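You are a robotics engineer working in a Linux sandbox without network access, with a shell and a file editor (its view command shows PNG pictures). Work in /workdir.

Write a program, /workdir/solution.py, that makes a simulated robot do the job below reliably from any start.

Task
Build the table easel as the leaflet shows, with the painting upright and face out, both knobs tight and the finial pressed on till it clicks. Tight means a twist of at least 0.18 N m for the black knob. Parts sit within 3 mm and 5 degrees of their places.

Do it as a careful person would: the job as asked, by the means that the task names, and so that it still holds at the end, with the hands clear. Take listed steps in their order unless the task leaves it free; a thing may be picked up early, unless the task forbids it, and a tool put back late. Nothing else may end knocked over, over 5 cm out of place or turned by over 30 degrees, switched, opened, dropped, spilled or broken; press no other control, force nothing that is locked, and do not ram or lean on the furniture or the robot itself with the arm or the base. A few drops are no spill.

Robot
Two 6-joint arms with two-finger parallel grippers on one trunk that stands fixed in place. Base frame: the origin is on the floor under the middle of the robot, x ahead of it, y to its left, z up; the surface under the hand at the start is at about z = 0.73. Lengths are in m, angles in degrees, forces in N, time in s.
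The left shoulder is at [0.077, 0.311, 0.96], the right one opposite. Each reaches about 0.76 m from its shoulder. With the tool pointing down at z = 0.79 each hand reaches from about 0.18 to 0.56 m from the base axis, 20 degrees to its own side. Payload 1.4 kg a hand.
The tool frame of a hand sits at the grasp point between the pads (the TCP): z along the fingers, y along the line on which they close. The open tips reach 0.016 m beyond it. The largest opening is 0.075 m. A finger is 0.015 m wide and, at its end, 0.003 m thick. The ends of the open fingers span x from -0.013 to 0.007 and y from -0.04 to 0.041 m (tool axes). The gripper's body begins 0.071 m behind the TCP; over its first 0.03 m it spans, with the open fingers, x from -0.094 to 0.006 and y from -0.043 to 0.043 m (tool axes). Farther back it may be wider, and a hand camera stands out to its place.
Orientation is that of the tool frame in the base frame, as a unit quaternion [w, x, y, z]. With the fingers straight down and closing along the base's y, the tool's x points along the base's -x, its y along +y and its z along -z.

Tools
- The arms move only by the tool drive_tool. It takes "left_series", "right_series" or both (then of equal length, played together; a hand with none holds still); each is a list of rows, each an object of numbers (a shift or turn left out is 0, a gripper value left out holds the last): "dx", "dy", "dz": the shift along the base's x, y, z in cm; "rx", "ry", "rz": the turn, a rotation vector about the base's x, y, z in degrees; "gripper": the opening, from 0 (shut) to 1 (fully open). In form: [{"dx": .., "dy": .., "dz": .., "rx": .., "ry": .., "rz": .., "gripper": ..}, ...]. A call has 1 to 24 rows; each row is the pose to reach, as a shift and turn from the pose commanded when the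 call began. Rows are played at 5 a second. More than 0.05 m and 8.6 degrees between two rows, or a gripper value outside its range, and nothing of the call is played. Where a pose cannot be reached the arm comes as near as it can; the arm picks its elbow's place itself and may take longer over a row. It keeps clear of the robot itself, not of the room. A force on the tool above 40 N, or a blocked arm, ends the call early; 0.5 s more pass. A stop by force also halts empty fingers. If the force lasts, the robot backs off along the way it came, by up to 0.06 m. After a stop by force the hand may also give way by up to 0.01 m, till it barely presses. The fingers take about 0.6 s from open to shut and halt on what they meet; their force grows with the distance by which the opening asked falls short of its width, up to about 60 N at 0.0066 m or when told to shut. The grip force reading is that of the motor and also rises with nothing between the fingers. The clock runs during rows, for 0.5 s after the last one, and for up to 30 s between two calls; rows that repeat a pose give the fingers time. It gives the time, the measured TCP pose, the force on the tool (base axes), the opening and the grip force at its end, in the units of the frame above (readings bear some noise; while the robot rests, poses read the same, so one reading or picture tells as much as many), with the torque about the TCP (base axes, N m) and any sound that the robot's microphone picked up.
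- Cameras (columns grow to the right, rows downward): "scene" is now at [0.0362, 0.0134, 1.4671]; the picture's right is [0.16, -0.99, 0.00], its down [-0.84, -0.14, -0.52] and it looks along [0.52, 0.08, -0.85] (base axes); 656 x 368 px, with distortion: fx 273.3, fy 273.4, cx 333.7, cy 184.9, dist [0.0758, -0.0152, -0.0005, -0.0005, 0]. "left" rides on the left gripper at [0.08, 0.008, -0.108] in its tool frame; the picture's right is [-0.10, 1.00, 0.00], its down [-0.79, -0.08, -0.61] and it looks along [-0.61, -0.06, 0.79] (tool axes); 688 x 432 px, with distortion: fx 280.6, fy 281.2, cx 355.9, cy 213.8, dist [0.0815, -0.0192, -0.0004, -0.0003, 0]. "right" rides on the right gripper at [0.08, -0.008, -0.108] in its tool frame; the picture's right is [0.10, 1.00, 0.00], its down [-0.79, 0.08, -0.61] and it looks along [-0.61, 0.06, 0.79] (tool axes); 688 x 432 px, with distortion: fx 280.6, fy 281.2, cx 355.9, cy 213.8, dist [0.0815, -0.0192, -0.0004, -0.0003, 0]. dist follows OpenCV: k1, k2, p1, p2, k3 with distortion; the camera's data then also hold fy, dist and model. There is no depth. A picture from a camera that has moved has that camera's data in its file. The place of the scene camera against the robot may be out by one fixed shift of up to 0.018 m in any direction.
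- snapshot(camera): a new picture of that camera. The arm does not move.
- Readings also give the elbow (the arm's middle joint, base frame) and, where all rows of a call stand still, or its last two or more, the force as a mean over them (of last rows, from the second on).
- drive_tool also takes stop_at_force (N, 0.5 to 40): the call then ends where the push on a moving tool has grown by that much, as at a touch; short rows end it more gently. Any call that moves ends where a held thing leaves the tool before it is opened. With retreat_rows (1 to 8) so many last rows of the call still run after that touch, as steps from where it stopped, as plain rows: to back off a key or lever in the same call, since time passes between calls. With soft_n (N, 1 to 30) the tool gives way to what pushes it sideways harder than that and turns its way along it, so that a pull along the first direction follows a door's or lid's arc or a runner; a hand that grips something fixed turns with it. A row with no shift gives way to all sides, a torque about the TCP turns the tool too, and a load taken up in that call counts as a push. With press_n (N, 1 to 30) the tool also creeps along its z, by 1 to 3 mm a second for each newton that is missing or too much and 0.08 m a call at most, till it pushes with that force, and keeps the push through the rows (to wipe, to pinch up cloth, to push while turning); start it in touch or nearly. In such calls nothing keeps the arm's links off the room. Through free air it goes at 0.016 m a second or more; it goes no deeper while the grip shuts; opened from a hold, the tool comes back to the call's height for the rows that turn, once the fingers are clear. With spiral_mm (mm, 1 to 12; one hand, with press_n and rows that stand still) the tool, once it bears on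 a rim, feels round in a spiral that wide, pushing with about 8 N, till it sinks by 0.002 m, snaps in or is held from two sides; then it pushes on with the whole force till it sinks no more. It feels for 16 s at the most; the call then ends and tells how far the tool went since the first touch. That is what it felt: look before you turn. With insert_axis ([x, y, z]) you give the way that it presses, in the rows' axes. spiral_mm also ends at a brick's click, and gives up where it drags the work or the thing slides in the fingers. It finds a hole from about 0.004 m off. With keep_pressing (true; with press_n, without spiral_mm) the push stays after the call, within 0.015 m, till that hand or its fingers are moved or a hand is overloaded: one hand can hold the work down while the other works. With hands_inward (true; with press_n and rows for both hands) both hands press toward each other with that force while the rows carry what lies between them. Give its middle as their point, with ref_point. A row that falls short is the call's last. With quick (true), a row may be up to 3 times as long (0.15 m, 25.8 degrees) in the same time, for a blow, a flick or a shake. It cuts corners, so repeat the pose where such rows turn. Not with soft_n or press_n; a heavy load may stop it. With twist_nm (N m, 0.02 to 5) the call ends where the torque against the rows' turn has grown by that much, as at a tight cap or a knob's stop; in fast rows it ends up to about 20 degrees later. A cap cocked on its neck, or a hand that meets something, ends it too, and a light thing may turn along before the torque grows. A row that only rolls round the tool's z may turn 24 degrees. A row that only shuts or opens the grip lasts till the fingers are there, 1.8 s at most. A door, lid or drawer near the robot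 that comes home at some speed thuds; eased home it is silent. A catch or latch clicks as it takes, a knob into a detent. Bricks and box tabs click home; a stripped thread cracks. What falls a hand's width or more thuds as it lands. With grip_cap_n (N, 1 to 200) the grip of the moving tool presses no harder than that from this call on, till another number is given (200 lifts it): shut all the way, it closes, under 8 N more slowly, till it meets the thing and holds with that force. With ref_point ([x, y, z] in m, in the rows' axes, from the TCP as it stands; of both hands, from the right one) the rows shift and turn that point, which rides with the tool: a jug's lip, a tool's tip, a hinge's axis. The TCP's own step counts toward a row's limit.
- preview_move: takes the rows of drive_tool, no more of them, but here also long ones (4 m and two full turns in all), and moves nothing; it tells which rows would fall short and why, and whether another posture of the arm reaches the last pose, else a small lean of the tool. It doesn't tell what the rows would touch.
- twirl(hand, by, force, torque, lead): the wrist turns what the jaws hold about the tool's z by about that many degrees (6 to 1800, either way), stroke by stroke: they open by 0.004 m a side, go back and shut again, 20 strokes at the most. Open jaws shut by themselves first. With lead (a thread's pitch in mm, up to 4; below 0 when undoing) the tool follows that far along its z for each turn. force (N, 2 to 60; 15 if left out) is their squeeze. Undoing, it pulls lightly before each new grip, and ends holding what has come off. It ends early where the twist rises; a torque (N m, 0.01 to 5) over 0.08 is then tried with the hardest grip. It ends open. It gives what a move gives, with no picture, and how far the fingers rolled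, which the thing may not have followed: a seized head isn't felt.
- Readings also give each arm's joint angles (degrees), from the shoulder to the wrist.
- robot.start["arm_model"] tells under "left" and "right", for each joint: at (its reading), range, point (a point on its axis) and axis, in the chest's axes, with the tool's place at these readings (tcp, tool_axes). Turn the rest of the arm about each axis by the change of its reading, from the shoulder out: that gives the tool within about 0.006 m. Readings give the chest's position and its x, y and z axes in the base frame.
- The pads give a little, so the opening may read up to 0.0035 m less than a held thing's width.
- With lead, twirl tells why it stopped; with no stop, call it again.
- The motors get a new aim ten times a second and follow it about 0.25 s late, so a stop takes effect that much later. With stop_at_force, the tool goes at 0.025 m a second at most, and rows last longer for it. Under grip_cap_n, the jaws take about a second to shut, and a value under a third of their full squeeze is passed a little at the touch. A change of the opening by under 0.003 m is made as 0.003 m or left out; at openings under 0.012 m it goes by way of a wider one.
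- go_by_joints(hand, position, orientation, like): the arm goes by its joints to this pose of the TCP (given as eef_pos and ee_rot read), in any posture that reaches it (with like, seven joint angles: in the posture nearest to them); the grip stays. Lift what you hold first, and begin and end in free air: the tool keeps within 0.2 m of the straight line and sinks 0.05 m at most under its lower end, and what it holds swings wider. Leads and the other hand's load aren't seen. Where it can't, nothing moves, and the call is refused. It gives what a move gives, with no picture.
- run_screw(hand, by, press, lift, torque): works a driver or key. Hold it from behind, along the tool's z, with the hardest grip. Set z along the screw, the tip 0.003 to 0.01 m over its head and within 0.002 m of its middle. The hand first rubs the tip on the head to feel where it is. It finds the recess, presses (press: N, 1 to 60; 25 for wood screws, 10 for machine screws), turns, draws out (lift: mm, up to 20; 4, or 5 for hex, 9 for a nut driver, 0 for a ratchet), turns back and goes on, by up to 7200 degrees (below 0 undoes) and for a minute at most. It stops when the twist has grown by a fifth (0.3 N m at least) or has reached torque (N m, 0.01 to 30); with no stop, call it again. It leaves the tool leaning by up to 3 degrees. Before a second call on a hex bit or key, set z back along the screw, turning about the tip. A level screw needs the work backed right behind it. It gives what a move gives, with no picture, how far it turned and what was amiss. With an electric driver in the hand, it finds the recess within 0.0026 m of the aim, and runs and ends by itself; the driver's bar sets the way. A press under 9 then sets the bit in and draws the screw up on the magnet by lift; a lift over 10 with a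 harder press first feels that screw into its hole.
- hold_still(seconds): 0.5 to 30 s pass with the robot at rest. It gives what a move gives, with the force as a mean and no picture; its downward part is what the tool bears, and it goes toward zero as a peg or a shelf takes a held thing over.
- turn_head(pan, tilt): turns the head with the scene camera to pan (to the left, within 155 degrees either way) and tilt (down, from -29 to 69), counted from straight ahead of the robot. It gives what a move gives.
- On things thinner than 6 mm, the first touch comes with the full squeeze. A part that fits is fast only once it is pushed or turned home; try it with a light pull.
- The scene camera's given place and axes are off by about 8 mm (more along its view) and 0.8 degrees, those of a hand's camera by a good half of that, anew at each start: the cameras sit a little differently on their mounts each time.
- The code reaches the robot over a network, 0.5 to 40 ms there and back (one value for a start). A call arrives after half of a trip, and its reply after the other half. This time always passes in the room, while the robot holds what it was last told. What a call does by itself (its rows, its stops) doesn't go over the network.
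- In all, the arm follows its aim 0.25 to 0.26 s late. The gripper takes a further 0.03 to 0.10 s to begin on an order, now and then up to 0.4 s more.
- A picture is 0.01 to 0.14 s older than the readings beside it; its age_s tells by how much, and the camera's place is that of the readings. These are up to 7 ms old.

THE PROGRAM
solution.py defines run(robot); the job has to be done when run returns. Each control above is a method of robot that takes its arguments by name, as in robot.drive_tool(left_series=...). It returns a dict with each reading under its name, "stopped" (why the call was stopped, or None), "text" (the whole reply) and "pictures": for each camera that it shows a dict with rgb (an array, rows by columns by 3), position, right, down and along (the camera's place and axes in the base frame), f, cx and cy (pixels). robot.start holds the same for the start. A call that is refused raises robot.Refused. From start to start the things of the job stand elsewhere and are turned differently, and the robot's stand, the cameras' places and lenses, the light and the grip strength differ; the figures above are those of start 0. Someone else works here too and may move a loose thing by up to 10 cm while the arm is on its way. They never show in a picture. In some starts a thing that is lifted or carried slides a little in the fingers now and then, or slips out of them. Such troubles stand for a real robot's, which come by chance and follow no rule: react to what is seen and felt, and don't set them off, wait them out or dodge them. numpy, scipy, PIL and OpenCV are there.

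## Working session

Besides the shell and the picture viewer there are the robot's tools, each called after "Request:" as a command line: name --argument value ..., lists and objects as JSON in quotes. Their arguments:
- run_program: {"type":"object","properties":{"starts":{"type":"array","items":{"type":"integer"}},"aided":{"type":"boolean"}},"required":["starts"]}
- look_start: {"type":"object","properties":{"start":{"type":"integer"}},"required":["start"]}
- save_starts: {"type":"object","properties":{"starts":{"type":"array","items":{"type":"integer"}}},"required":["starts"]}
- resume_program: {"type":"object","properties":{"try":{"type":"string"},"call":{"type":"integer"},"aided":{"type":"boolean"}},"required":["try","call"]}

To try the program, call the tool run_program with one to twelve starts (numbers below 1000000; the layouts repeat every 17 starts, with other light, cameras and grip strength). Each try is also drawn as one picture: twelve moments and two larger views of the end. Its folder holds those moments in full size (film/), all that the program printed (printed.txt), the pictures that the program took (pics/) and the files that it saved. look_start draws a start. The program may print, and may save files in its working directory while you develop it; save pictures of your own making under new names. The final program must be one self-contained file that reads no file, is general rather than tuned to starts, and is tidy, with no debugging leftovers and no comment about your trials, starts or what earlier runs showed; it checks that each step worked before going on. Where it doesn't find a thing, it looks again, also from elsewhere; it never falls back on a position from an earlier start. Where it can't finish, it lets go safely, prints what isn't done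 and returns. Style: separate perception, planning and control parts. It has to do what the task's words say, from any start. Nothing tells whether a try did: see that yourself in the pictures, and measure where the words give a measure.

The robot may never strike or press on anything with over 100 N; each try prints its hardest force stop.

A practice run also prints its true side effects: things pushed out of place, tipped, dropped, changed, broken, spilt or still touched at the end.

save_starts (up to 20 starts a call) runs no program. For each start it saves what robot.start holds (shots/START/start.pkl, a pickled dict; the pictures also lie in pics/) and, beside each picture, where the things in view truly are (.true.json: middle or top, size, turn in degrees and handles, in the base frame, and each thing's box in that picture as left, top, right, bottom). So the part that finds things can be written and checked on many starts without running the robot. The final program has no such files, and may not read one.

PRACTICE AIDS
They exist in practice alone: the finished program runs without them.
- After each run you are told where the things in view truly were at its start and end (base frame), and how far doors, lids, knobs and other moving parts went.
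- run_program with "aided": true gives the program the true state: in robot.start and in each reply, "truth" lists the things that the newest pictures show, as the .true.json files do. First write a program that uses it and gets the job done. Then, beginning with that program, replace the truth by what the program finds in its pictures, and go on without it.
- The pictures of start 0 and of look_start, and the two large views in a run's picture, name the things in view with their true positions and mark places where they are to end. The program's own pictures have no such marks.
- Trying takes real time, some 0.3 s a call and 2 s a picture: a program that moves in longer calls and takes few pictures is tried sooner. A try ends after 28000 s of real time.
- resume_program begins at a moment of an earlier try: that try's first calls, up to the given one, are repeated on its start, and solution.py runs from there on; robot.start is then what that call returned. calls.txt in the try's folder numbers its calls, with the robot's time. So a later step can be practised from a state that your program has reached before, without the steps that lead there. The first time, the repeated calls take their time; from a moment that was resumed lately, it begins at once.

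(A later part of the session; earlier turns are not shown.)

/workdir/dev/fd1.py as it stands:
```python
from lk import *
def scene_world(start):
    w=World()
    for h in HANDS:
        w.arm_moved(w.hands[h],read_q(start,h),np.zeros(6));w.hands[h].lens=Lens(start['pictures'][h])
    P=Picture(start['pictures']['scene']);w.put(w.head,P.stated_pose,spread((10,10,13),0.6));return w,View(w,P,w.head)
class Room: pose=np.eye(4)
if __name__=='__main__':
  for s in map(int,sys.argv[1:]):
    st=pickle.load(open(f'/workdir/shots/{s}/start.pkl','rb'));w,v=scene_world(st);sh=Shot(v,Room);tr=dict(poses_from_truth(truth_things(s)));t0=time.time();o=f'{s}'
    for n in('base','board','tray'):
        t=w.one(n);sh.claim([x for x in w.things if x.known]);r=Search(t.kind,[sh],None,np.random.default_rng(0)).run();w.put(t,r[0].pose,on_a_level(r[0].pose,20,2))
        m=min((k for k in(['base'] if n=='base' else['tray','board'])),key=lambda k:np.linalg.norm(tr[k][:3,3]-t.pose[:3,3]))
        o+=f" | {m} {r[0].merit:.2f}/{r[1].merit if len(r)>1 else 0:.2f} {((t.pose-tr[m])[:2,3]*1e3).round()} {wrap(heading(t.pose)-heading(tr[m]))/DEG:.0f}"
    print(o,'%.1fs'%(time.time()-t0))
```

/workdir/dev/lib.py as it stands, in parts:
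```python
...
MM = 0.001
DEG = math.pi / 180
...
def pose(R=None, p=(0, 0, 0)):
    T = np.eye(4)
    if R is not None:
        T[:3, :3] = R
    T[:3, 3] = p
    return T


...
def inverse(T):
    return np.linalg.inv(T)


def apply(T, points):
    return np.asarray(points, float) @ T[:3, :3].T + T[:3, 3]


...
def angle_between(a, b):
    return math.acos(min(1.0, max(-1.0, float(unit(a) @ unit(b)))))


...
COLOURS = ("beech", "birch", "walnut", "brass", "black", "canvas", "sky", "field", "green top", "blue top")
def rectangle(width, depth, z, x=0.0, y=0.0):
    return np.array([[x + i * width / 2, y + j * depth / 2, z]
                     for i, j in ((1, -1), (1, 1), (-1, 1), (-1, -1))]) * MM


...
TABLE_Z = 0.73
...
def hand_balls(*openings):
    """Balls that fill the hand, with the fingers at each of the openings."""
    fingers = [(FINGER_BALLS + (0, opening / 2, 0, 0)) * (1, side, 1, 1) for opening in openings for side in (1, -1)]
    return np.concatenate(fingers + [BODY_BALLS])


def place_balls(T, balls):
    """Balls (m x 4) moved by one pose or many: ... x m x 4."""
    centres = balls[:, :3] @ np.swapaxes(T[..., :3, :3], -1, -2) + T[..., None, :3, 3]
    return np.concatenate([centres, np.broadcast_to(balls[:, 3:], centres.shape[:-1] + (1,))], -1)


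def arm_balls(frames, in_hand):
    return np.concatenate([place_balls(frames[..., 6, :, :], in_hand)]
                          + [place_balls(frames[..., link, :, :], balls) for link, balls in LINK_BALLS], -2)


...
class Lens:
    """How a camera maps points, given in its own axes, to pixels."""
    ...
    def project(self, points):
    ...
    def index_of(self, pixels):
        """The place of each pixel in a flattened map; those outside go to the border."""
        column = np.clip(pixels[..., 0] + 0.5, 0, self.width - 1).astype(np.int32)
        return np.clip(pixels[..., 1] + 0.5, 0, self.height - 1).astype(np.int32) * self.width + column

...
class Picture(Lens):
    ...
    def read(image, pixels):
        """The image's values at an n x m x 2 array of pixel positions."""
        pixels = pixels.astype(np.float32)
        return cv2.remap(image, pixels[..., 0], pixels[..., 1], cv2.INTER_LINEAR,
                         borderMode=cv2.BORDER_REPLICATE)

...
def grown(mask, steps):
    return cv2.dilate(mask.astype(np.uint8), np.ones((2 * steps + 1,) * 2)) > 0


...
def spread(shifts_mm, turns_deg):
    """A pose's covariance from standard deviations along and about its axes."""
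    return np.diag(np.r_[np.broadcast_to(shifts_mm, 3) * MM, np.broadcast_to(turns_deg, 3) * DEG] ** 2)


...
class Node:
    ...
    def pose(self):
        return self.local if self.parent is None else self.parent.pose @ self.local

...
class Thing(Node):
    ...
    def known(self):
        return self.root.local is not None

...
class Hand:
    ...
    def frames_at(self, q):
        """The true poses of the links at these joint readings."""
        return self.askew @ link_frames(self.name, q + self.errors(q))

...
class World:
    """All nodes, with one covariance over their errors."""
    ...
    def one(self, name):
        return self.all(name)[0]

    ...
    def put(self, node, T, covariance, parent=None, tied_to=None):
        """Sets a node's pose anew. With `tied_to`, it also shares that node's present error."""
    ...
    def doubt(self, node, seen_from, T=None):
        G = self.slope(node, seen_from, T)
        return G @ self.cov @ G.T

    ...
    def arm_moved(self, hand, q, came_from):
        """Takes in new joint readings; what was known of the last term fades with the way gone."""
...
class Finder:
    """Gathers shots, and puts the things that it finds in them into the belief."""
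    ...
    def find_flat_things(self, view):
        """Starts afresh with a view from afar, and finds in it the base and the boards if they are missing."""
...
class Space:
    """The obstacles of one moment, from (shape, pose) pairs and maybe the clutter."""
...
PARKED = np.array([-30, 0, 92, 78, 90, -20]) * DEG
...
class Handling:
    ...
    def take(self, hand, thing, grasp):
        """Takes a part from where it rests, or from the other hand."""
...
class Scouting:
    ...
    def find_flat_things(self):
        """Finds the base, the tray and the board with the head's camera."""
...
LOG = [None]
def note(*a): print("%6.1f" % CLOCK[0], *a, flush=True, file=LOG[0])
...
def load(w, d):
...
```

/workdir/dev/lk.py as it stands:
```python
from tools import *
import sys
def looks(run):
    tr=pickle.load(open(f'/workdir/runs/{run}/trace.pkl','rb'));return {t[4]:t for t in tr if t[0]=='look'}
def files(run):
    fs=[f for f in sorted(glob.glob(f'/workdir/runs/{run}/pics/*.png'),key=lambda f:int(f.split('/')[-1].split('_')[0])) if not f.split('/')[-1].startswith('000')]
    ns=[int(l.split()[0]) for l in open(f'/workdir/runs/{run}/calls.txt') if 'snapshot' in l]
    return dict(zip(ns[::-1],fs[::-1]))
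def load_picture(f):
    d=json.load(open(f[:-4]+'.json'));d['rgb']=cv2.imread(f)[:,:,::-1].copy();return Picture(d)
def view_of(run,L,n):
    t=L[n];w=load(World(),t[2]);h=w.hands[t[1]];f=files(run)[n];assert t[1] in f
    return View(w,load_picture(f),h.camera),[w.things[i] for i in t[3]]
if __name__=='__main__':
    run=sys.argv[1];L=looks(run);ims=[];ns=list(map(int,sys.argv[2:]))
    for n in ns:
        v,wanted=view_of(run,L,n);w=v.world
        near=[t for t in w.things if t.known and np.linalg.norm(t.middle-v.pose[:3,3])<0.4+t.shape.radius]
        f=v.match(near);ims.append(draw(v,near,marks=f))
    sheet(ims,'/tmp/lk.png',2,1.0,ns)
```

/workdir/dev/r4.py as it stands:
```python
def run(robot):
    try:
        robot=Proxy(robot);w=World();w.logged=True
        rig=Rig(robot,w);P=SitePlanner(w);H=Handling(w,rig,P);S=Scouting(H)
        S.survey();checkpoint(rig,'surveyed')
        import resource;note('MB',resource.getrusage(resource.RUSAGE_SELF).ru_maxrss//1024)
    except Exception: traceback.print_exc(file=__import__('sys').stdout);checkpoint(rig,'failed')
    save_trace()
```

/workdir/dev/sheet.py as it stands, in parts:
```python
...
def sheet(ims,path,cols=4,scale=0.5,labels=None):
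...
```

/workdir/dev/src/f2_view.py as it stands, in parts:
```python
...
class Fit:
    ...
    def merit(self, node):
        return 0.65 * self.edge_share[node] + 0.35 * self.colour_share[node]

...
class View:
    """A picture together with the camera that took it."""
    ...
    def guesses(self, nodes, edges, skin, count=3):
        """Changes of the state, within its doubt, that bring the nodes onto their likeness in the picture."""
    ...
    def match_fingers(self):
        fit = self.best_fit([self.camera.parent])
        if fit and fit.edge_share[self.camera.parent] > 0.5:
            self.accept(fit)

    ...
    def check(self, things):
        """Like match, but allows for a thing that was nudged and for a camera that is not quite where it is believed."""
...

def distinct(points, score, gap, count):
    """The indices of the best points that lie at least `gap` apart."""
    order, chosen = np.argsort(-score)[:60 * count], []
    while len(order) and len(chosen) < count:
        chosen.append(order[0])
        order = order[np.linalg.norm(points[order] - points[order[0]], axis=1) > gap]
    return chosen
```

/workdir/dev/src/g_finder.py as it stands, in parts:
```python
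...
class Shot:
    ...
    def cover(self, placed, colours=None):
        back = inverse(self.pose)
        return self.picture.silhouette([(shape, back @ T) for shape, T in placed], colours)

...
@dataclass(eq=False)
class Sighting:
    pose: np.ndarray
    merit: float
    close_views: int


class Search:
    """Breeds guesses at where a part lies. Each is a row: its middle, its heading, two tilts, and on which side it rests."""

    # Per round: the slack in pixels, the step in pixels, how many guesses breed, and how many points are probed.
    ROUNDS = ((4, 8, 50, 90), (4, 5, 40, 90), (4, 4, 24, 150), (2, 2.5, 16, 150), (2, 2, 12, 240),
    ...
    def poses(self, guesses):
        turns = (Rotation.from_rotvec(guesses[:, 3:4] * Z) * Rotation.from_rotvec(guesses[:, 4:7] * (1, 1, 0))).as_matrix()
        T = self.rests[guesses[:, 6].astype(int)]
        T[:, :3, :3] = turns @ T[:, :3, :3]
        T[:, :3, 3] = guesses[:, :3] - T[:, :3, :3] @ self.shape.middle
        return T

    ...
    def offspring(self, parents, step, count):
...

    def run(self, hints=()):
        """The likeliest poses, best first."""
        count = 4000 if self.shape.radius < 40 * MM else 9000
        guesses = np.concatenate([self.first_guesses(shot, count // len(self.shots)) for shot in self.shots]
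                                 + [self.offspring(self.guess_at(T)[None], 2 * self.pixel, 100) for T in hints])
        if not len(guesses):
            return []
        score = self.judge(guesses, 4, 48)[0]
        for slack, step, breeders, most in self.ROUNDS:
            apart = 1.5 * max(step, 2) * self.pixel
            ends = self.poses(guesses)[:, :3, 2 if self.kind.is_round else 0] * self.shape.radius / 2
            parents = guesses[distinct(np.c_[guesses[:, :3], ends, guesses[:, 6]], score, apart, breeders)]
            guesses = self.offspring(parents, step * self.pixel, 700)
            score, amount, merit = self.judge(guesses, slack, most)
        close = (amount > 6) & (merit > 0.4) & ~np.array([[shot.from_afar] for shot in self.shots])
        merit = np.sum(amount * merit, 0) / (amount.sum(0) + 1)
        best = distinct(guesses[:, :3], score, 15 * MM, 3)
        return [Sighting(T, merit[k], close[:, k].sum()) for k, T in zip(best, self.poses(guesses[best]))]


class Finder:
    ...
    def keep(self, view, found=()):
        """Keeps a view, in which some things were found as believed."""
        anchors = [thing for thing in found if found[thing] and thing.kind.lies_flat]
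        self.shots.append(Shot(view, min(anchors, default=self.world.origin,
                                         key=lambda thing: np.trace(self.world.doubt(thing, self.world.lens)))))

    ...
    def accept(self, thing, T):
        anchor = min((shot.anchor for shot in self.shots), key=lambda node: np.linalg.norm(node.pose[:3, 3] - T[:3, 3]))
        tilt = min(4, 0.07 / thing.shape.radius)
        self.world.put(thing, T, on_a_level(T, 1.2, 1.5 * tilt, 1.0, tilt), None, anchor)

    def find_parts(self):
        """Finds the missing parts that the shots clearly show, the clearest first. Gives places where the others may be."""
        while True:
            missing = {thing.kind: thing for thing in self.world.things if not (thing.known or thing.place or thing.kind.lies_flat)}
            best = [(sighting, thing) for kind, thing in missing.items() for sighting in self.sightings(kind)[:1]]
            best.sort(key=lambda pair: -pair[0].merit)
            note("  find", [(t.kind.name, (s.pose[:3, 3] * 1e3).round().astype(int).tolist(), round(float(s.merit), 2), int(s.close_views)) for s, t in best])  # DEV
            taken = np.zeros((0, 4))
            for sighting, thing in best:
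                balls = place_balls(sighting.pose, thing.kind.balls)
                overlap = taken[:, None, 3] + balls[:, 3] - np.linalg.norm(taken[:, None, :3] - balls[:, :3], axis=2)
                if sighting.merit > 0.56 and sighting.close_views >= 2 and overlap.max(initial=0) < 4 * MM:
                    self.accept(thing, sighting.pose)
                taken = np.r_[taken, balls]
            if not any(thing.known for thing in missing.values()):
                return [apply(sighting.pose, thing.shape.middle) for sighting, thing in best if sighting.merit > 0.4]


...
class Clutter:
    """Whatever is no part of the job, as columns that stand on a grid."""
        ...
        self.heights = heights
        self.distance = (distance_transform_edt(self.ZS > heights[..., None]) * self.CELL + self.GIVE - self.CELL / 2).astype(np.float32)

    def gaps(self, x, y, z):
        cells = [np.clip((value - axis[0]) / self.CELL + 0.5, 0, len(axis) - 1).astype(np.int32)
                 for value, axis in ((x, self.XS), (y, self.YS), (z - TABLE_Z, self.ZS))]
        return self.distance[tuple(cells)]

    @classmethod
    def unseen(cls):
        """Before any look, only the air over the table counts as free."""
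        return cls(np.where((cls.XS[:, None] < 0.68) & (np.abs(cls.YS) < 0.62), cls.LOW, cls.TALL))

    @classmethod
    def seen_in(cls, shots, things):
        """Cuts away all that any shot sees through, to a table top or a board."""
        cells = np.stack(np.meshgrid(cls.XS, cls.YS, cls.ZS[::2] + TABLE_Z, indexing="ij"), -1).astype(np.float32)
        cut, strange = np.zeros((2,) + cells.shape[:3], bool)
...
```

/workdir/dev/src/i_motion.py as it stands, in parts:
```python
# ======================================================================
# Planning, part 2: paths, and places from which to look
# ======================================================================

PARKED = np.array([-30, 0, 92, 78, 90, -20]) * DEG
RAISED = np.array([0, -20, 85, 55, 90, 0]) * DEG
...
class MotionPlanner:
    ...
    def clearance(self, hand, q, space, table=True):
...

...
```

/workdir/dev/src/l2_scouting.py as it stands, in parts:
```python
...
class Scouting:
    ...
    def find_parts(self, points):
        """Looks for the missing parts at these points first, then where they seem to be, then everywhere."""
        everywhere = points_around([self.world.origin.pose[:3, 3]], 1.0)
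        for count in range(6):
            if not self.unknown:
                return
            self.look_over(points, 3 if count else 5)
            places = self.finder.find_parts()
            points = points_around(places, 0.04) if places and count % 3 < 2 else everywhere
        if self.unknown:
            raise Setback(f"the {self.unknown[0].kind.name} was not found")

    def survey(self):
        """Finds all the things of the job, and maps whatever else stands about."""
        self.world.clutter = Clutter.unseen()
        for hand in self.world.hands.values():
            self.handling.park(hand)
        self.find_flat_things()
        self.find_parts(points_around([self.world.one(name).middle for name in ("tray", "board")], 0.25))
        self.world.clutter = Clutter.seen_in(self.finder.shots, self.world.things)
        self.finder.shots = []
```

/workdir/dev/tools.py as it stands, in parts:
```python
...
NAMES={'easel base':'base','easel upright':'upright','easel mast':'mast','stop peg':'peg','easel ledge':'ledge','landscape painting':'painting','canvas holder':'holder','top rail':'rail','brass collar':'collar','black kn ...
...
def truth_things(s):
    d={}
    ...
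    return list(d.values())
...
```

```bash
cd /workdir/dev && cat > sv.py <<'EOF'
"""sv.py RUN...: the surveyed belief against the truth; draws the clutter to /tmp/cl.png"""
from lk import *
def compare(w,s):
    T=truth_things(s%17);o=[];b=next(t for t in T if t['name']=='easel base');off=w.one('base').middle-b['centre']
    for t in w.things:
        if t.kind.lies_flat: continue
        c=[x for x in T if NAMES.get(x['name'])==t.kind.name]
        if not t.known: o.append(t.kind.name+' MISSING');continue
        if not c: o.append(t.kind.name+' ?');continue
        x=min(c,key=lambda x:np.linalg.norm(t.middle-x['centre']));d=(t.middle-x['centre']-off*(1,1,0))*1e3
        o.append('%s%s %.0f,%.0f,%.0f t%.0f/%d'%('!!' if np.linalg.norm(d)>6 else '',t.kind.name,*d,angle_between(t.pose[:3,2],Z)/DEG,x['tilt']))
    print('  ',(off*1e3).round(),'; '.join(o))
def clutter_picture(w):
    h=w.clutter.heights;im=cv2.applyColorMap(np.clip(h/0.3*255,0,255).astype(np.uint8),cv2.COLORMAP_JET)[::-1,::-1];im=cv2.resize(im,None,fx=3,fy=3,interpolation=cv2.INTER_NEAREST)
    for t in w.things:
        if t.known:
            c=apply(t.pose,t.shape.corners);p=np.c_[(0.9-c[:,1])/0.008*3,(0.95-c[:,0])/0.008*3]
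            cv2.polylines(im,[cv2.convexHull(p.astype(np.int32))],True,(255,255,255),1)
    return im
if __name__=='__main__':
    ims=[]
    for run in sys.argv[1:]:
        d=pickle.load(open(sorted(glob.glob(f'/workdir/runs/{run}/cp*.pkl'))[0],'rb'));w=load(World(),d['world']);print(run);compare(w,int(run.split('start')[1]));ims.append(clutter_picture(w))
    sheet(ims,'/tmp/cl.png',2,1.0,sys.argv[1:])
EOF
python sv.py 025_start3 025_start5; cut -c1-420 ../runs/025_start3/log.txt;  grep -v "overview\|look" ../runs/025_start5/log.txt | cut -c1-420
```

```text
025_start3
   [13. -0. -1.] upright 1,-1,-0 t90/90; upright 2,-0,-0 t90/90; mast 2,-1,-0 t90/90; peg -0,0,-0 t90/90; !!peg 178,8,-8 t90/90; ledge 4,-3,0 t0/0; painting -1,-1,-0 t0/0; holder -1,-1,-1 t180/180; rail 3,-1,-0 t0/0; collar -2,-1,0 t0/0; collar -1,-1,0 t0/0; knob -1,-1,-0 t0/0; knob 0,-0,-0 t0/0; finial -2,-1,1 t103/105
025_start5
   [-8. -2. -0.] upright 1,-1,0 t90/90; upright 2,-0,-0 t90/90; mast 4,-0,-0 t90/90; peg -1,1,-0 t90/90; peg -2,1,-0 t90/90; ledge 3,-0,0 t20/20; painting -1,-1,-0 t0/0; holder -1,-1,-0 t180/180; rail 2,-1,-0 t0/0; collar -1,0,0 t34/34; collar -2,-1,0 t0/0; knob -2,-1,-1 t0/0; knob -2,-1,-1 t0/0; finial -2,-1,0 t82/81
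   5.2   find base ([0.428, 0.171], 179, 0.66)
   5.2   find board ([0.549, -0.095], 86, 0.76)
   5.2   find tray ([0.558, 0.469], 4, 0.6)
   5.2   overview left 0.189
  10.3   look left #6 1 bad: [] []
  10.3   overview left 0.191
  15.7   look left #8 2 bad: [] []
  15.7   overview left 0.133
  24.9   look left #11 2 bad: [] []
  24.9   overview left 0.121
  28.9   look left #13 2 bad: [] []
  28.9   overview left 0.111
  32.8   look left #15 2 bad: [] []
  36.5   overview right 0.117
  40.0   look right #18 1 bad: [] []
  40.0   overview right 0.069
  45.3   look right #20 2 bad: [] []
  45.3   overview right 0.056
  52.9   look right #23 2 bad: [] []
  52.9   overview right 0.046
  57.2   look right #25 1 bad: [] []
  57.2   overview right 0.030
  61.6   find [('upright', [435, 353, 752], 0.76, 5), ('rail', [578, 524, 751], 0.73, 5), ('mast', [430, 408, 752], 0.73, 5), ('knob', [601, 19, 736], 0.72, 7), ('painting', [542, -203, 736], 0.69, 6), ('peg', [630, -39, 741], 0.67, 7), ('holder', [657, -40, 750], 0.66, 7), ('ledge', [539, 342, 764], 0.63, 5), ('collar', [508, -90, 740], 0.63, 4), ('finial', [632, -27, 745], 0.57, 7)]
  61.6   find [('upright', [438, 299, 752], 0.78, 5), ('knob', [614, -117, 736], 0.76, 6), ('peg', [455, 3, 749], 0.72, 6), ('collar', [526, -158, 740], 0.69, 3), ('holder', [657, -41, 749], 0.68, 7), ('ledge', [532, 312, 744], 0.56, 5), ('finial', [660, -24, 745], 0.53, 6)]
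  61.6   find [('ledge', [625, 650, 730], 0.68, 3), ('finial', [447, -228, 748], 0.64, 5)]
  61.6   find []
  61.6 CHECKPOINT 26 surveyed
  61.6 MB 637
   5.0   find base ([0.5, 0.062], -81, 0.65)
   5.0   find board ([0.516, -0.23], 93, 0.72)
   5.0   find tray ([0.534, 0.353], 89, 0.58)
  59.6   find [('upright', [407, 286, 752], 0.76, 7), ('peg', [412, -176, 749], 0.72, 5), ('rail', [539, 419, 751], 0.72, 6), ('mast', [410, 342, 752], 0.72, 7), ('collar', [498, -151, 740], 0.71, 5), ('knob', [520, -235, 736], 0.71, 7), ('painting', [521, -321, 736], 0.69, 5), ('holder', [615, -144, 750], 0.67, 5), ('ledge', [523, 310, 745], 0.55, 7), ('finial', [593, -166, 742], 0.53, 5)]
  59.6   find [('upright', [407, 232, 752], 0.75, 7), ('peg', [410, -126, 749], 0.73, 5), ('ledge', [515, 517, 744], 0.72, 5), ('collar', [366, -221, 739], 0.68, 5), ('knob', [393, -359, 736], 0.65, 3), ('finial', [566, -278, 745], 0.64, 3)]
  59.6   find []
  59.6 CHECKPOINT 27 surveyed
  59.6 MB 638
```

View /tmp/cl.png

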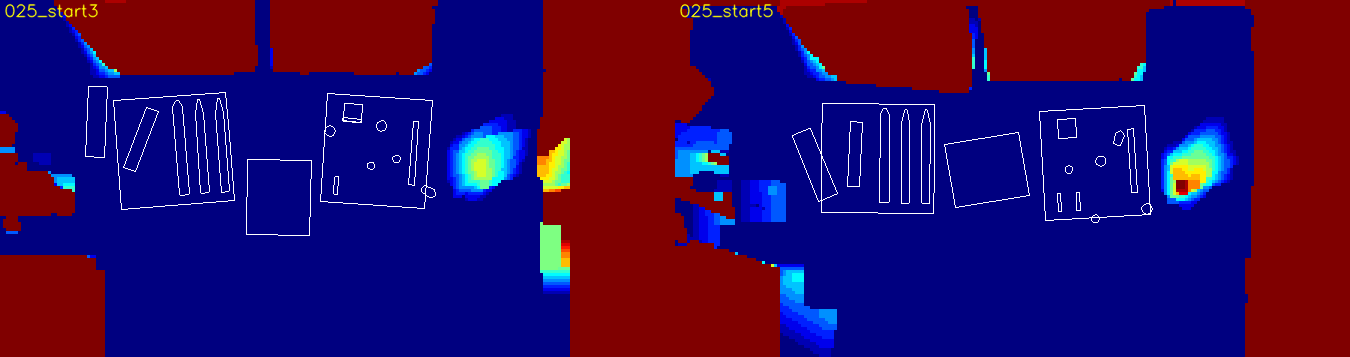

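```bash
cd /workdir/dev && cat > ov2.py <<'EOF'
from fd1 import *
from sv import clutter_picture
ims=[]
LOG[0]=open('/dev/null','w')
for s in range(17):
    st=pickle.load(open(f'/workdir/shots/{s}/start.pkl','rb'));w,v=scene_world(st);F=Finder(w);F.find_flat_things(v)
    P=v.picture;xs,ys=np.meshgrid(np.arange(0.95,0,-0.004),np.arange(0.9,-0.9,-0.004),indexing='ij')
    px=P.project(apply(inverse(v.pose),np.stack([xs,ys,0*xs+TABLE_Z],-1))).astype(np.float32)
    im=cv2.remap(P.rgb[:,:,::-1].copy(),px[...,0],px[...,1],cv2.INTER_LINEAR)
    cv2.rectangle(im,(int((0.9-0.62)/0.004),int((0.95-0.68)/0.004)),(int((0.9+0.62)/0.004),300),(0,255,255),1)
    for k,h in w.hands.items():
        for q,c in((h.q,(0,0,255)),(PARKED,(255,0,255))):
            B=arm_balls(h.frames_at(q),hand_balls(0.075))
            if k=='right': print(s,'min y %.3f'%(B[:,1]-B[:,3]).min(),end=' ')
    ims.append(im[:200])
sheet(ims,'/tmp/cl.png',3,1.0,list(range(17)))
EOF
python ov2.py
```

```text
0 min y -0.616 0 min y -0.522 1 min y -0.347 1 min y -0.522 2 min y -0.647 2 min y -0.522 3 min y -0.496 3 min y -0.522 4 min y -0.365 4 min y -0.522 5 min y -0.554 5 min y -0.522 6 min y -0.558 6 min y -0.522 7 min y -0.610 7 min y -0.522 8 min y -0.345 8 min y -0.522 9 min y -0.646 9 min y -0.522 10 min y -0.354 10 min y -0.522 11 min y -0.355 11 min y -0.522 12 min y -0.353 12 min y -0.522 13 min y -0.663 13 min y -0.522 14 min y -0.352 14 min y -0.522 15 min y -0.548 15 min y -0.522 16 min y -0.342 16 min y -0.522 
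```

View /tmp/cl.png

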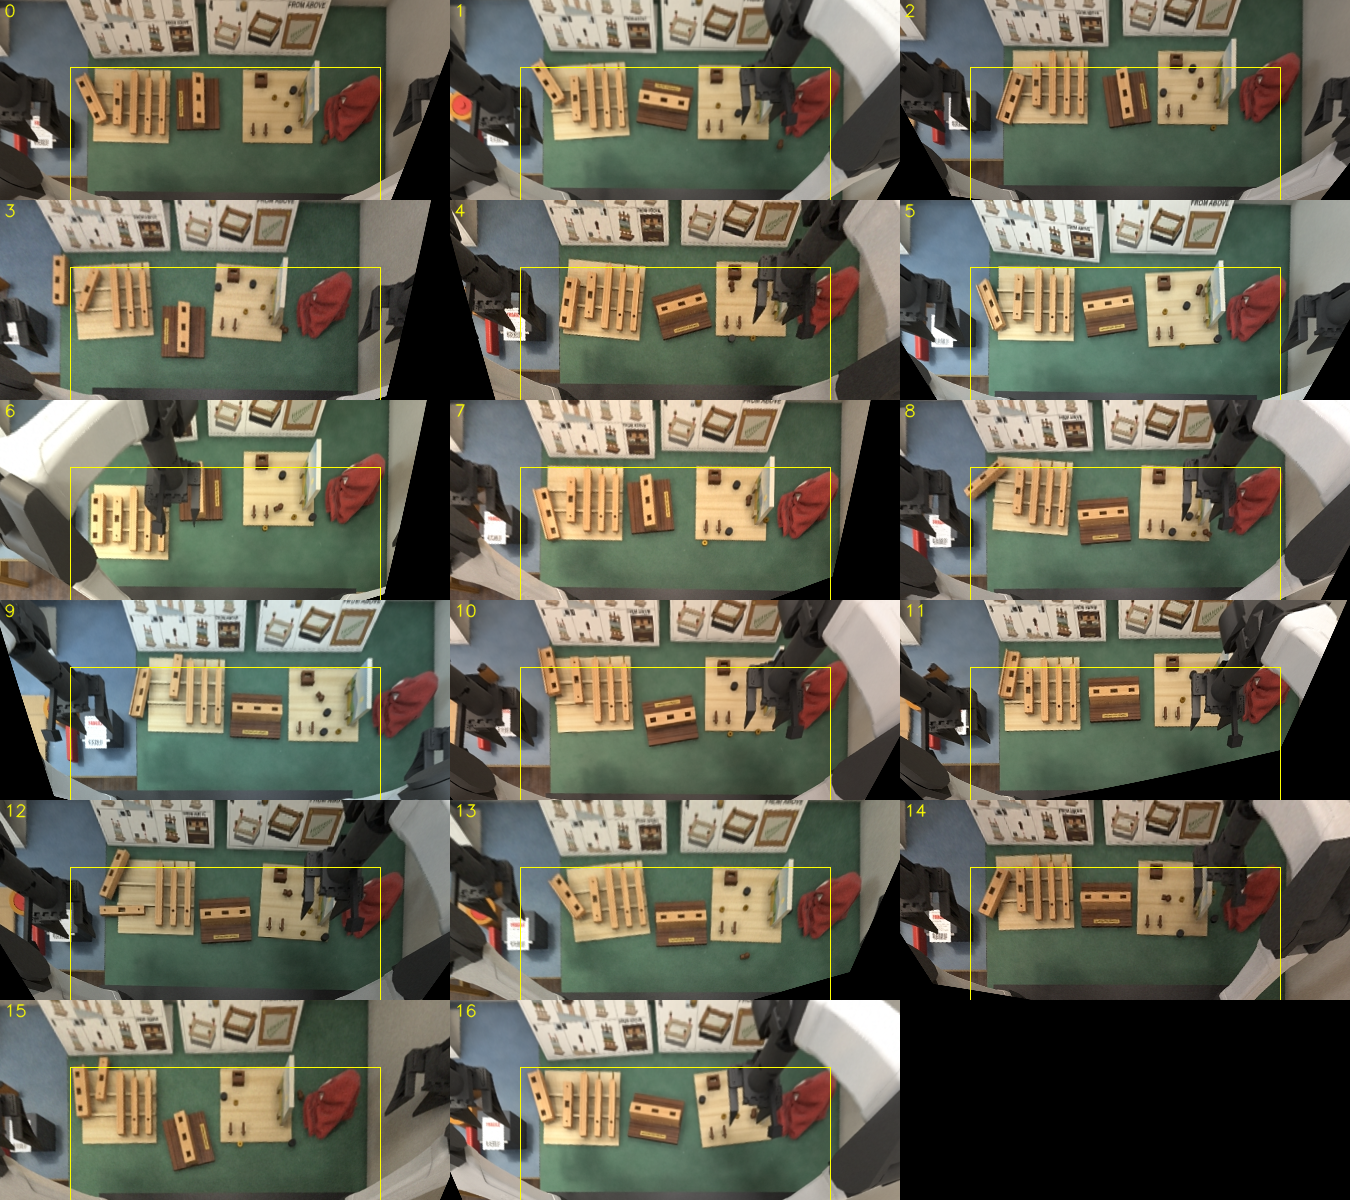

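```bash
cd /workdir/dev && python - <<'EOF'
p='src/g_finder.py';s=open(p).read()
old=s[s.index("    @classmethod\n    def unseen(cls):"):]
new='''    def raised(self):
        """The same, with room for low things anywhere."""
        return Clutter(np.maximum(self.heights, self.LOW))

    @classmethod
    def limits(cls, right_edge=-0.62):
        """What stands on the table within reach is low; the leaflets and walls beyond may be tall."""
        return np.where((cls.XS[:, None] < 0.68) & (cls.YS < 0.62) & (cls.YS > right_edge), cls.LOW, cls.TALL)

    @classmethod
    def seen_in(cls, shots, things):
        """Cuts away all that any shot sees through, to a table top or a board."""
        cells = np.stack(np.meshgrid(cls.XS, cls.YS, cls.ZS[::2] + TABLE_Z, indexing="ij"), -1).astype(np.float32)
        cut, strange = np.zeros((2,) + cells.shape[:3], bool)
        placed = [(thing.shape, thing.pose) for thing in things if thing.known]
        for shot in shots:
            picture, boards = shot.picture, shot.cover(placed, ["birch"])
            colour = dict(zip(COLOURS, picture.colour_maps > 150))
            bare = ~grown(~(colour["green top"] | colour["blue top"] | colour["birch"] & boards), 1) & ~shot.unseen
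            back = inverse(shot.pose).astype(np.float32)
            points = cells @ back[:3, :3].T + back[:3, 3]
            index = picture.index_of(picture.project(points))
            cut |= bare.take(index) & (points[..., 2] > 0.02)
            strange |= ~(grown(bare | shot.cover(placed), 3) | shot.unseen).take(index) & (points[..., 2] > 0.02)
        limits = cls.limits(cls.YS[np.argmax(cut[:, :, 0].sum(0) > 8)] - 2 * cls.CELL)
        strange[limits > cls.LOW] = True
        heights = np.minimum(np.cumprod(strange & ~cut, 2).sum(2) * 2 * cls.CELL, limits)
        feet = np.concatenate([cells[:, :, 0], np.full(heights.shape + (1,), 6 * MM)], -1)
        heights[Space(placed).clearance(feet[..., None, :], table=False) < 0] = 0
        return cls(cv2.morphologyEx(heights, cv2.MORPH_OPEN, np.ones((3, 3))))
'''
s=s.replace(old,new)
old=s[s.index("    def find_parts(self):"):s.index("# ======================================================================\n# Perception, part 6")]
new='''    def has_room(self, sighting):
        """Whether a sighted part would lie clear of the parts that are known."""
        parts = Space([(thing.shape, thing.pose) for thing in self.world.things if thing.known and not thing.kind.lies_flat])
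        return parts.clearance(place_balls(sighting.pose, sighting.kind.balls), table=False) > -5 * MM

    def find_parts(self, least):
        """Finds the missing parts that the shots show with some merit, the clearest first. Gives places where the others may be."""
        while True:
            missing = [thing for thing in self.world.things if not (thing.known or thing.place or thing.kind.lies_flat)]
            sightings = [sighting for kind in dict.fromkeys(thing.kind for thing in missing)
                         for sighting in self.sightings(kind) if self.has_room(sighting)]
            sightings.sort(key=lambda sighting: -sighting.merit - 0.08 * math.log(sighting.kind.shape.radius))
            note("  find", *["%s %d,%d %.2f/%d;" % (s.kind.name, *s.middle[:2] * 1e3, s.merit, s.close_views) for s in sightings if s.merit > 0.5])  # DEV
            clear = [sighting for sighting in sightings if sighting.merit > least and sighting.close_views >= 2]
            if not clear:
                return [max((s for s in sightings if s.kind is kind), key=lambda s: s.merit).middle
                        for kind in dict.fromkeys(s.kind for s in sightings if s.merit > 0.45)]
            for sighting in clear:
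                thing = next((thing for thing in missing if thing.kind is sighting.kind and not thing.known), None)
                if thing and sighting.merit > clear[0].merit - 0.09 and self.has_room(sighting):
                    self.accept(thing, sighting.pose)


'''
s=s.replace(old,new)
s=s.replace('''class Sighting:
    pose: np.ndarray
    merit: float
    close_views: int
''','''class Sighting:
    kind: Kind
    pose: np.ndarray
    merit: float
    close_views: int

    @property
    def middle(self):
        return apply(self.pose, self.kind.shape.middle)
''')
s=s.replace('''            parents = guesses[distinct(np.c_[guesses[:, :3], ends, guesses[:, 6]], score, apart, breeders)]
''','''            parents = guesses[distinct(np.c_[guesses[:, :3], ends, guesses[:, 6]], score, apart, breeders) + self.rivals(guesses, score)]
''')
s=s.replace('''        best = distinct(guesses[:, :3], score, 15 * MM, 3)
        return [Sighting(T, merit[k], close[:, k].sum()) for k, T in zip(best, self.poses(guesses[best]))]''','''        best = self.rivals(guesses, score)
        return [Sighting(self.kind, T, merit[k], close[:, k].sum()) for k, T in zip(best, self.poses(guesses[best]))]''')
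s=s.replace('''    def run(self, hints=()):''','''    def rivals(self, guesses, score):
        """The best guesses at places that lie well apart."""
        return distinct(guesses[:, :3], score, 15 * MM + 0.25 * self.shape.radius, 4, len(score))

    def run(self, hints=()):''')
s=s.replace("guesses = self.offspring(parents, step * self.pixel, 700)","guesses = self.offspring(parents, step * self.pixel, 900)")
open(p,'w').write(s)
p='src/f2_view.py';s=open(p).read()
s=s.replace('''def distinct(points, score, gap, count):
    """The indices of the best points that lie at least `gap` apart."""
    order, chosen = np.argsort(-score)[:60 * count], []''','''def distinct(points, score, gap, count, among=None):
    """The indices of the best points that lie at least `gap` apart."""
    order, chosen = np.argsort(-score)[:among or 60 * count], []''')
open(p,'w').write(s)
p='src/i_motion.py';s=open(p).read()
s=s.replace("PARKED = np.array([-30, 0, 92, 78, 90, -20]) * DEG","PARKED = np.array([-23, 0, 92, 78, 90, -20]) * DEG")
open(p,'w').write(s)
p='src/l2_scouting.py';s=open(p).read()
s=s.replace("self.finder.find_parts()","self.finder.find_parts(0.56 if count else 0.62)")
s=s.replace("self.world.clutter = Clutter.unseen()","self.world.clutter = Clutter(Clutter.limits())")
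s=s.replace("        self.find_flat_things()\n        self.find_parts(","        self.find_flat_things()\n        self.world.clutter = Clutter.seen_in(self.finder.shots, self.world.things).raised()\n        self.find_parts(")
open(p,'w').write(s)
EOF
python build.py r4.py
cat > sv2.py <<'EOF'
"""sv2.py RUN...: replays the survey's pictures through the finder"""
from sv import *
def replay(run):
    L=looks(run);fs=files(run);w=World();ns=sorted(L);st=pickle.load(open(f'/workdir/shots/{int(run.split("start")[1])%17}/start.pkl','rb'))
    d=L[ns[0]][2]
    for k,h in w.hands.items():
        w.arm_moved(h,PARKED.copy(),np.zeros(6));h.lens=Lens.__new__(Lens);h.lens.__dict__.update(d['hands'][k][4])
    P=load_picture(next(f for n,f in sorted(fs.items()) if 'scene' in f));w.put(w.head,P.stated_pose,spread((10,10,13),0.6));F=Finder(w);F.find_flat_things(View(w,P,w.head))
    last=int(sorted(glob.glob(f'/workdir/runs/{run}/cp*.pkl'))[0][-8:-4])
    for n in ns:
        if n>last: break
        for k,h in w.hands.items():
            q,cf,h.opening,_,_=L[n][2]['hands'][k];w.arm_moved(h,q,cf)
        h=w.hands[L[n][1]];v=View(w,load_picture(fs[n]),h.camera)
        if w.doubt(h.camera,h)[1,1]>(0.4*MM)**2: v.match_fingers()
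        F.keep(v,v.check([t for t in w.things if t.known and np.linalg.norm(t.middle-v.pose[:3,3])<0.4+t.shape.radius]))
    return w,F
if __name__=='__main__':
    ims=[]
    for run in sys.argv[1:]:
        w,F=replay(run);t0=time.time();print(F.find_parts(0.62),'%.0f s'%(time.time()-t0));compare(w,int(run.split('start')[1]))
        w.clutter=Clutter.seen_in(F.shots[:1],w.things[:0]+[t for t in w.things if t.kind.lies_flat]).raised();ims.append(clutter_picture(w))
        w.clutter=Clutter.seen_in(F.shots,w.things);ims.append(clutter_picture(w))
    sheet(ims,'/tmp/cl.png',2,1.0)
EOF
python sv2.py 025_start3 025_start5 | cut -c1-600
```

```text
3178 lines
   0.0   find base ([0.428, 0.171], 179, 0.66)
   0.0   find board ([0.55, -0.095], 86, 0.76)
   0.0   find tray ([0.557, 0.468], 4, 0.59)
   0.0   find upright 563,310 0.78/5; upright 560,363 0.76/5; mast 557,419 0.73/5; rail 579,525 0.73/5; upright 557,418 0.70/5; upright 515,306 0.68/5; mast 561,362 0.68/5; painting 542,-202 0.69/6; mast 541,308 0.66/5; painting 788,553 0.66/5; painting 787,507 0.65/5; rail 561,363 0.66/5; rail 524,360 0.65/5; ledge 544,355 0.63/5; mast 604,423 0.61/5; peg 456,3 0.72/6; rail 579,421 0.62/5; holder 651,-39 0.66/7; knob 602,20 0.72/7; ledge 534,319 0.56/5; peg 631,-38 0.67/7; ledge 575,402 0.53/5; painting 762,476 0.52/4; knob 615,-116 0.65/5; peg 670,-40 0.60/6; peg 649,-58 0.60/7; collar 509,-
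   0.0   find painting 542,-202 0.69/6; ledge 624,643 0.68/3; painting 799,553 0.60/5; holder 650,-39 0.66/7; peg 631,-37 0.66/7; ledge 665,644 0.54/3; painting 759,395 0.53/5; painting 769,505 0.52/4; knob 615,-116 0.65/5; peg 671,-40 0.61/5; peg 652,-58 0.59/7; collar 509,-89 0.63/4; finial 631,-43 0.57/7; knob 781,-58 0.59/2; holder 662,-37 0.51/5; finial 652,-42 0.52/7; peg 651,-30 0.50/4;
   0.0   find peg 452,-45 0.67/4; collar 527,-156 0.68/3; finial 439,-243 0.63/5; collar 530,-162 0.57/2; collar 522,-152 0.53/2;
   0.0   find
[] 18 s
   [14.  1. -0.] upright 1,0,-0 t90/90; upright 2,-0,-0 t90/90; mast 2,-0,-0 t90/90; peg -1,0,-0 t90/90; peg -1,0,-0 t90/90; ledge 3,-2,0 t0/0; painting -1,-1,-0 t0/0; holder -0,-1,-0 t180/180; rail 2,-0,-0 t0/0; collar -1,-1,0 t0/0; collar -1,-1,0 t0/0; knob 0,-0,-0 t0/0; knob -0,-1,-0 t0/0; finial -2,-1,0 t104/105
   0.0   find base ([0.501, 0.061], -82, 0.65)
   0.0   find board ([0.515, -0.23], 93, 0.72)
   0.0   find tray ([0.534, 0.353], 89, 0.58)
   0.0   find upright 532,284 0.76/7; upright 532,230 0.74/7; mast 535,340 0.72/7; rail 539,418 0.72/6; upright 535,339 0.68/7; painting 520,-320 0.69/5; mast 532,283 0.65/7; mast 532,230 0.62/7; mast 583,339 0.62/7; upright 489,339 0.62/6; rail 559,343 0.63/7; painting 760,429 0.62/3; peg 408,-126 0.73/5; peg 411,-175 0.73/5; painting 776,406 0.59/3; holder 608,-145 0.67/5; rail 535,289 0.59/7; rail 497,287 0.57/7; knob 519,-235 0.70/7; ledge 524,299 0.55/7; painting 476,-322 0.54/5; collar 497,-151 0.71/5; peg 587,-147 0.64/5; ledge 502,251 0.52/6; knob 392,-359 0.65/3; collar 365,-221 0.68/
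   0.0   find ledge 509,526 0.71/5; holder 608,-144 0.67/5; knob 392,-358 0.65/3; knob 448,605 0.59/4; knob 368,614 0.58/3; finial 575,-281 0.53/3; finial 588,-152 0.52/5; finial 609,-129 0.51/4; finial 590,-131 0.51/5; knob 375,597 0.52/3;
   0.0   find finial 582,-283 0.64/3;
   0.0   find
[] 13 s
   [-8. -2. -0.] upright 2,-0,-0 t90/90; upright 2,-0,0 t90/90; mast 4,-1,-0 t90/90; peg -1,1,-0 t90/90; peg -2,1,-0 t90/90; ledge 2,-1,1 t21/20; painting -2,-0,-0 t0/0; holder -0,-1,-0 t180/180; rail 3,-0,-0 t0/0; collar -2,-1,0 t0/0; collar -2,0,1 t36/34; knob -2,-1,-1 t0/0; knob -2,0,-1 t0/0; finial -3,-1,0 t82/81
```

View /tmp/cl.png

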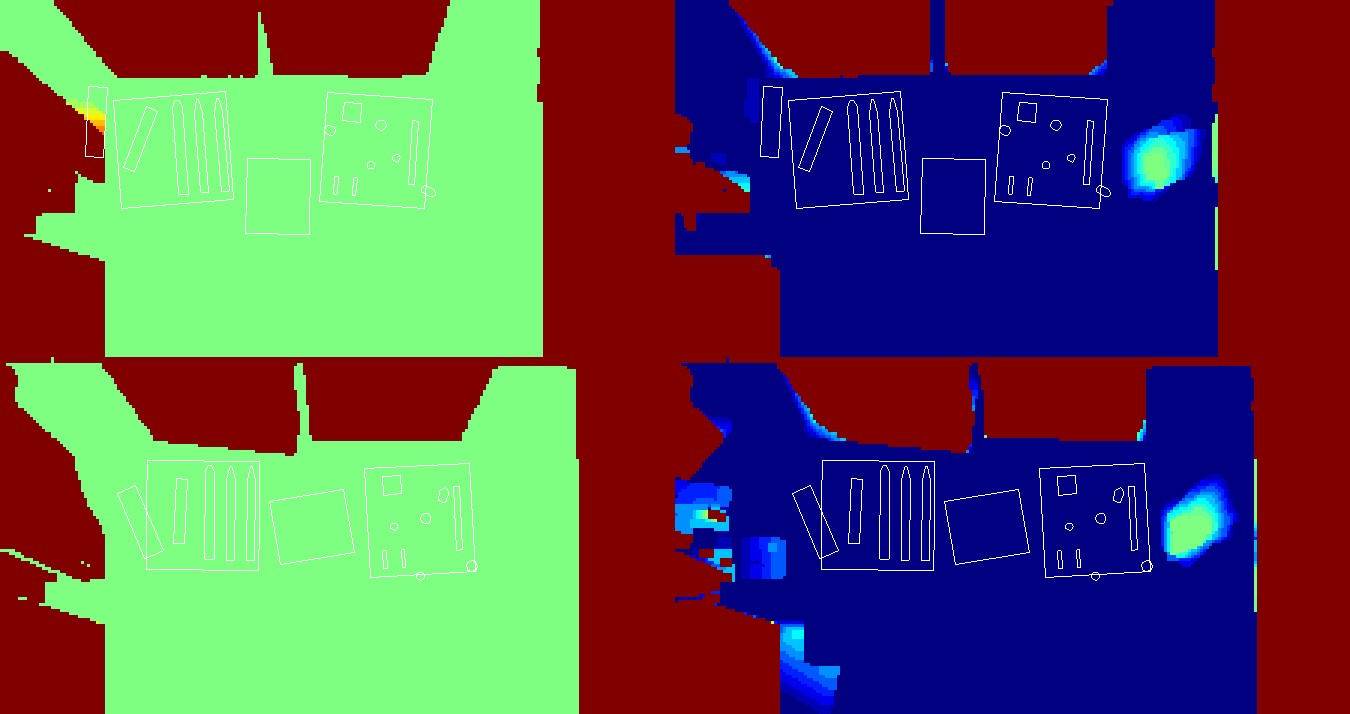

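```bash
cd /workdir && grep -n "STEP\|CHECKPOINT" runs/021_start11/printed.txt | awk '{printf "%s %s %s %s %s | ", $2,$3,$4,$5,$6}' | cut -c1-1500; echo; awk '/threaded/{f=1} f' runs/021_start11/printed.txt | grep -v "look\|truth" | cut -c1-170 | awk 'NR<8 || (NR>38 && NR<75)'
```

```text
33.2 CHECKPOINT 18 surveyed  | 33.2 STEP base   | 130.6 CHECKPOINT 56 base  | 130.6 STEP mast   | 150.9 CHECKPOINT 68 holding mast | 181.2 CHECKPOINT 85 mast  | 181.2 STEP left upright  | 206.4 CHECKPOINT 98 holding left | 249.4 CHECKPOINT 127 left upright | 249.4 STEP right upright  | 291.9 CHECKPOINT 150 holding right | 348.5 CHECKPOINT 192 right upright | 348.5 STEP left peg  | 378.8 STEP left peg  | 413.6 CHECKPOINT 230 holding left | 485.6 CHECKPOINT 270 left peg | 485.6 STEP right peg  | 508.0 CHECKPOINT 282 holding right | 543.9 CHECKPOINT 302 right peg | 543.9 STEP ledge   | 674.1 CHECKPOINT 365 holding ledge | 744.8 CHECKPOINT 404 ledge  | 744.8 STEP painting   | 777.9 CHECKPOINT 421 holding painting | 857.8 CHECKPOINT 470 painting  | 857.8 STEP holder   | 889.7 STEP holder   | 935.3 CHECKPOINT 517 holding holder | 960.9 CHECKPOINT 531 holder  | 960.9 STEP rail   | 977.3 CHECKPOINT 541 holding rail | CHECKPOINT 558 rail   | STEP left collar   | CHECKPOINT 571 holding left collar | CHECKPOINT 590 left collar  | STEP right collar   | CHECKPOINT 600 holding right collar | CHECKPOINT 628 right collar  | STEP left knob   | CHECKPOINT 639 holding left knob | CHECKPOINT 658 threaded   | CHECKPOINT 724 left knob  | STEP right knob   | STEP right knob   | STEP right knob   | 

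1179.1 CHECKPOINT 658 threaded
1179.1 spins [-330.  -487.5] right tilt 29.99999999999999 [-0.    6.1  12.56]
1188.1   seen height 6.0 off [[-0.4, -0.1, 0.0]] rot [0.3 0.2 0.1] sd 0.25 F [7.0, 3.2, 4.5] base [339. -35.] 167
1194.3   stroke 74 [0.7 2.0 -3.9|0.4 -0.5 -0.1] T -0.09 0.0402
1194.3   seen height 6.0 off [[-0.4, -0.1, 0.0]] rot [0.3 0.2 0.1] sd 0.25 F [-9.9, -0.6, -4.1] base [339. -35.] 167
1201.0   stroke -157 [0.1 1.3 -3.4|0.1 -0.5 0.7] T 0.11 0.0267
1207.3   stroke 156 [1.0 1.4 -3.4|0.2 -0.5 0.2] T -0.05 0.0397
left_wrist_force: [0.8, 0.8, 0.5]
left_torque: [-0.01, -0.02, 0.0]
left_grip_width: 0.0392
left_finger_f
1379.2   stroke -4 [0.9 -3.2 -2.4|-1.4 0.8 2.5] T 0.70 0.0265
1382.5   seen height 0.5 off [[-0.2, -0.1, 0.0]] rot [0.3 0.1 0. ] sd 0.64 F [-6.8, -8.5, -6.4] base [338. -35.] 167
1382.5 CHECKPOINT 724 left knob
1382.5 STEP right knob
1387.8 resync [-0.01  0.16 -0.18  0.18 -0.07 -0.12]
1388.6 resync [-0.05 -0.05  0.04 -0.05 -0.16 -0.03]
1388.6  route knob 3.0 right goal [-7.  0. 16.] [ 0.61 -0.   -0.79] [ 0.  1. -0.] [ 0.26 -0.06  0.98]
1398.9   reach [-0.6 1.3 -8.8|-0.3 -0.1 -1.0]
1402.4   reach [2.1 1.4 -10.2|-0.5 0.3 -1.0]
1405.8   reach [0.7 -1.4 -9.0|0.1 0.6 -1.1]
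1409.3   reach [-4.9 5.0 -5.7|-1.1 0.0 -0.0]
1410.2   grip 0.02 0.028 52.1
1413.5 MISSING the knob is not where it was
1417.0 REFOUND {'name': 'black knob', 'centre': [0.556, -0.437, 0.742], 'size': [0.028, 0.028, 0.016], 'yaw': -75.0, 'tilt': 20, 'foot_top_z': [0.729, 0.755]}
1417.0 STEP right knob
1417.0  route knob 2.4 right goal [-3. -5. 17.] [ 0.25  0.43 -0.87] [-0.87  0.5  -0.  ] [ 0.26 -0.06  0.98]
1420.6 MISSING the knob is not where it was
1424.4 REFOUND {'name': 'black knob', 'centre': [0.556, -0.437, 0.742], 'size': [0.028, 0.028, 0.016], 'yaw': -75.0, 'tilt': 20, 'foot_top_z': [0.729, 0.755]}
1424.4 STEP right knob
1424.4  route knob 2.4 right goal [-3. -5. 17.] [ 0.25  0.43 -0.87] [-0.87  0.5  -0.  ] [ 0.26 -0.06  0.98]
1428.0 MISSING the knob is not where it was
1431.8 REFOUND {'name': 'black knob', 'centre': [0.556, -0.437, 0.742], 'size': [0.028, 0.028, 0.016], 'yaw': -75.0, 'tilt': 20, 'foot_top_z': [0.729, 0.755]}
Traceback (most recent call last):
  File "solution.py", line 2780, in run
    if not w.at(st): do_step(w,rig,P,H,st)
                     ~~~~~~~^^^^^^^^^^^^^^
  File "solution.py", line 2764, in do_step
    raise Setback('gave up')
<run_path>.Setback: gave up
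```

```bash
cd /workdir && awk '$1>1300 && $1<1383 || /stopped|twist/' runs/021_start11/printed.txt | grep -v "look\|^left_\|^right_" | cut -c1-190 | tail -32
```

```text
1302.9   stroke -157 [0.2 1.2 -3.0|0.3 -0.7 0.8] T 0.13 0.0265
1308.9   stroke 156 [0.2 2.1 -3.2|0.4 -0.8 0.1] T -0.05 0.0405
1308.9   seen height 2.2 off [[-0.3, -0.1, 0.0]] rot [0.3 0.2 0. ] sd 0.53 F [-10.2, -0.4, -4.4] base [338. -35.] 167
1308.9   truth black knob [-65.6   3.  219.6] 54.0 11
1315.9   stroke -157 [1.0 1.3 -3.1|0.2 -0.5 0.7] T 0.12 0.027
1322.2   stroke 156 [0.9 1.8 -3.7|0.5 -0.6 0.0] T -0.03 0.04
1328.5   stroke -157 [0.3 1.3 -3.5|0.4 -0.3 0.7] T 0.12 0.0267
1334.8   stroke 156 [0.7 1.5 -3.3|0.3 -0.7 0.3] T -0.10 0.0397
1341.5   stroke -157 [1.1 0.9 -2.7|0.1 -0.6 0.8] T 0.13 0.027
1347.6   stroke 156 [-0.3 2.2 -3.3|0.3 -0.7 0.2] T -0.04 0.04
1347.6   seen height 0.9 off [[-0.2, -0.1, 0.0]] rot [0.3 0.1 0. ] sd 0.56 F [-7.7, 0.3, -4.1] base [338. -35.] 167
1347.6   truth black knob [-65.6   3.2 218.6] -56.0 11
1356.9   stroke -157 [0.7 1.7 -3.0|0.2 -0.4 1.0] T 0.16 0.0262
1363.0   stroke 156 [-1.0 1.9 -3.4|0.4 -0.3 0.2] T -0.02 0.0402
1377.3    the right arm was stopped: stopped in row 20 (right hand): the torque grew by the amount asked; the commanded pose is now the measured one T 0.14 clock: 1377.3
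1379.2   stroke -4 [0.9 -3.2 -2.4|-1.4 0.8 2.5] T 0.70 0.0265
1382.5   seen height 0.5 off [[-0.2, -0.1, 0.0]] rot [0.3 0.1 0. ] sd 0.64 F [-6.8, -8.5, -6.4] base [338. -35.] 167
1382.5   truth black knob [-66.3   2.  218.4] 19.0 10
1382.5 CHECKPOINT 724 left knob
1382.5 STEP right knob
```

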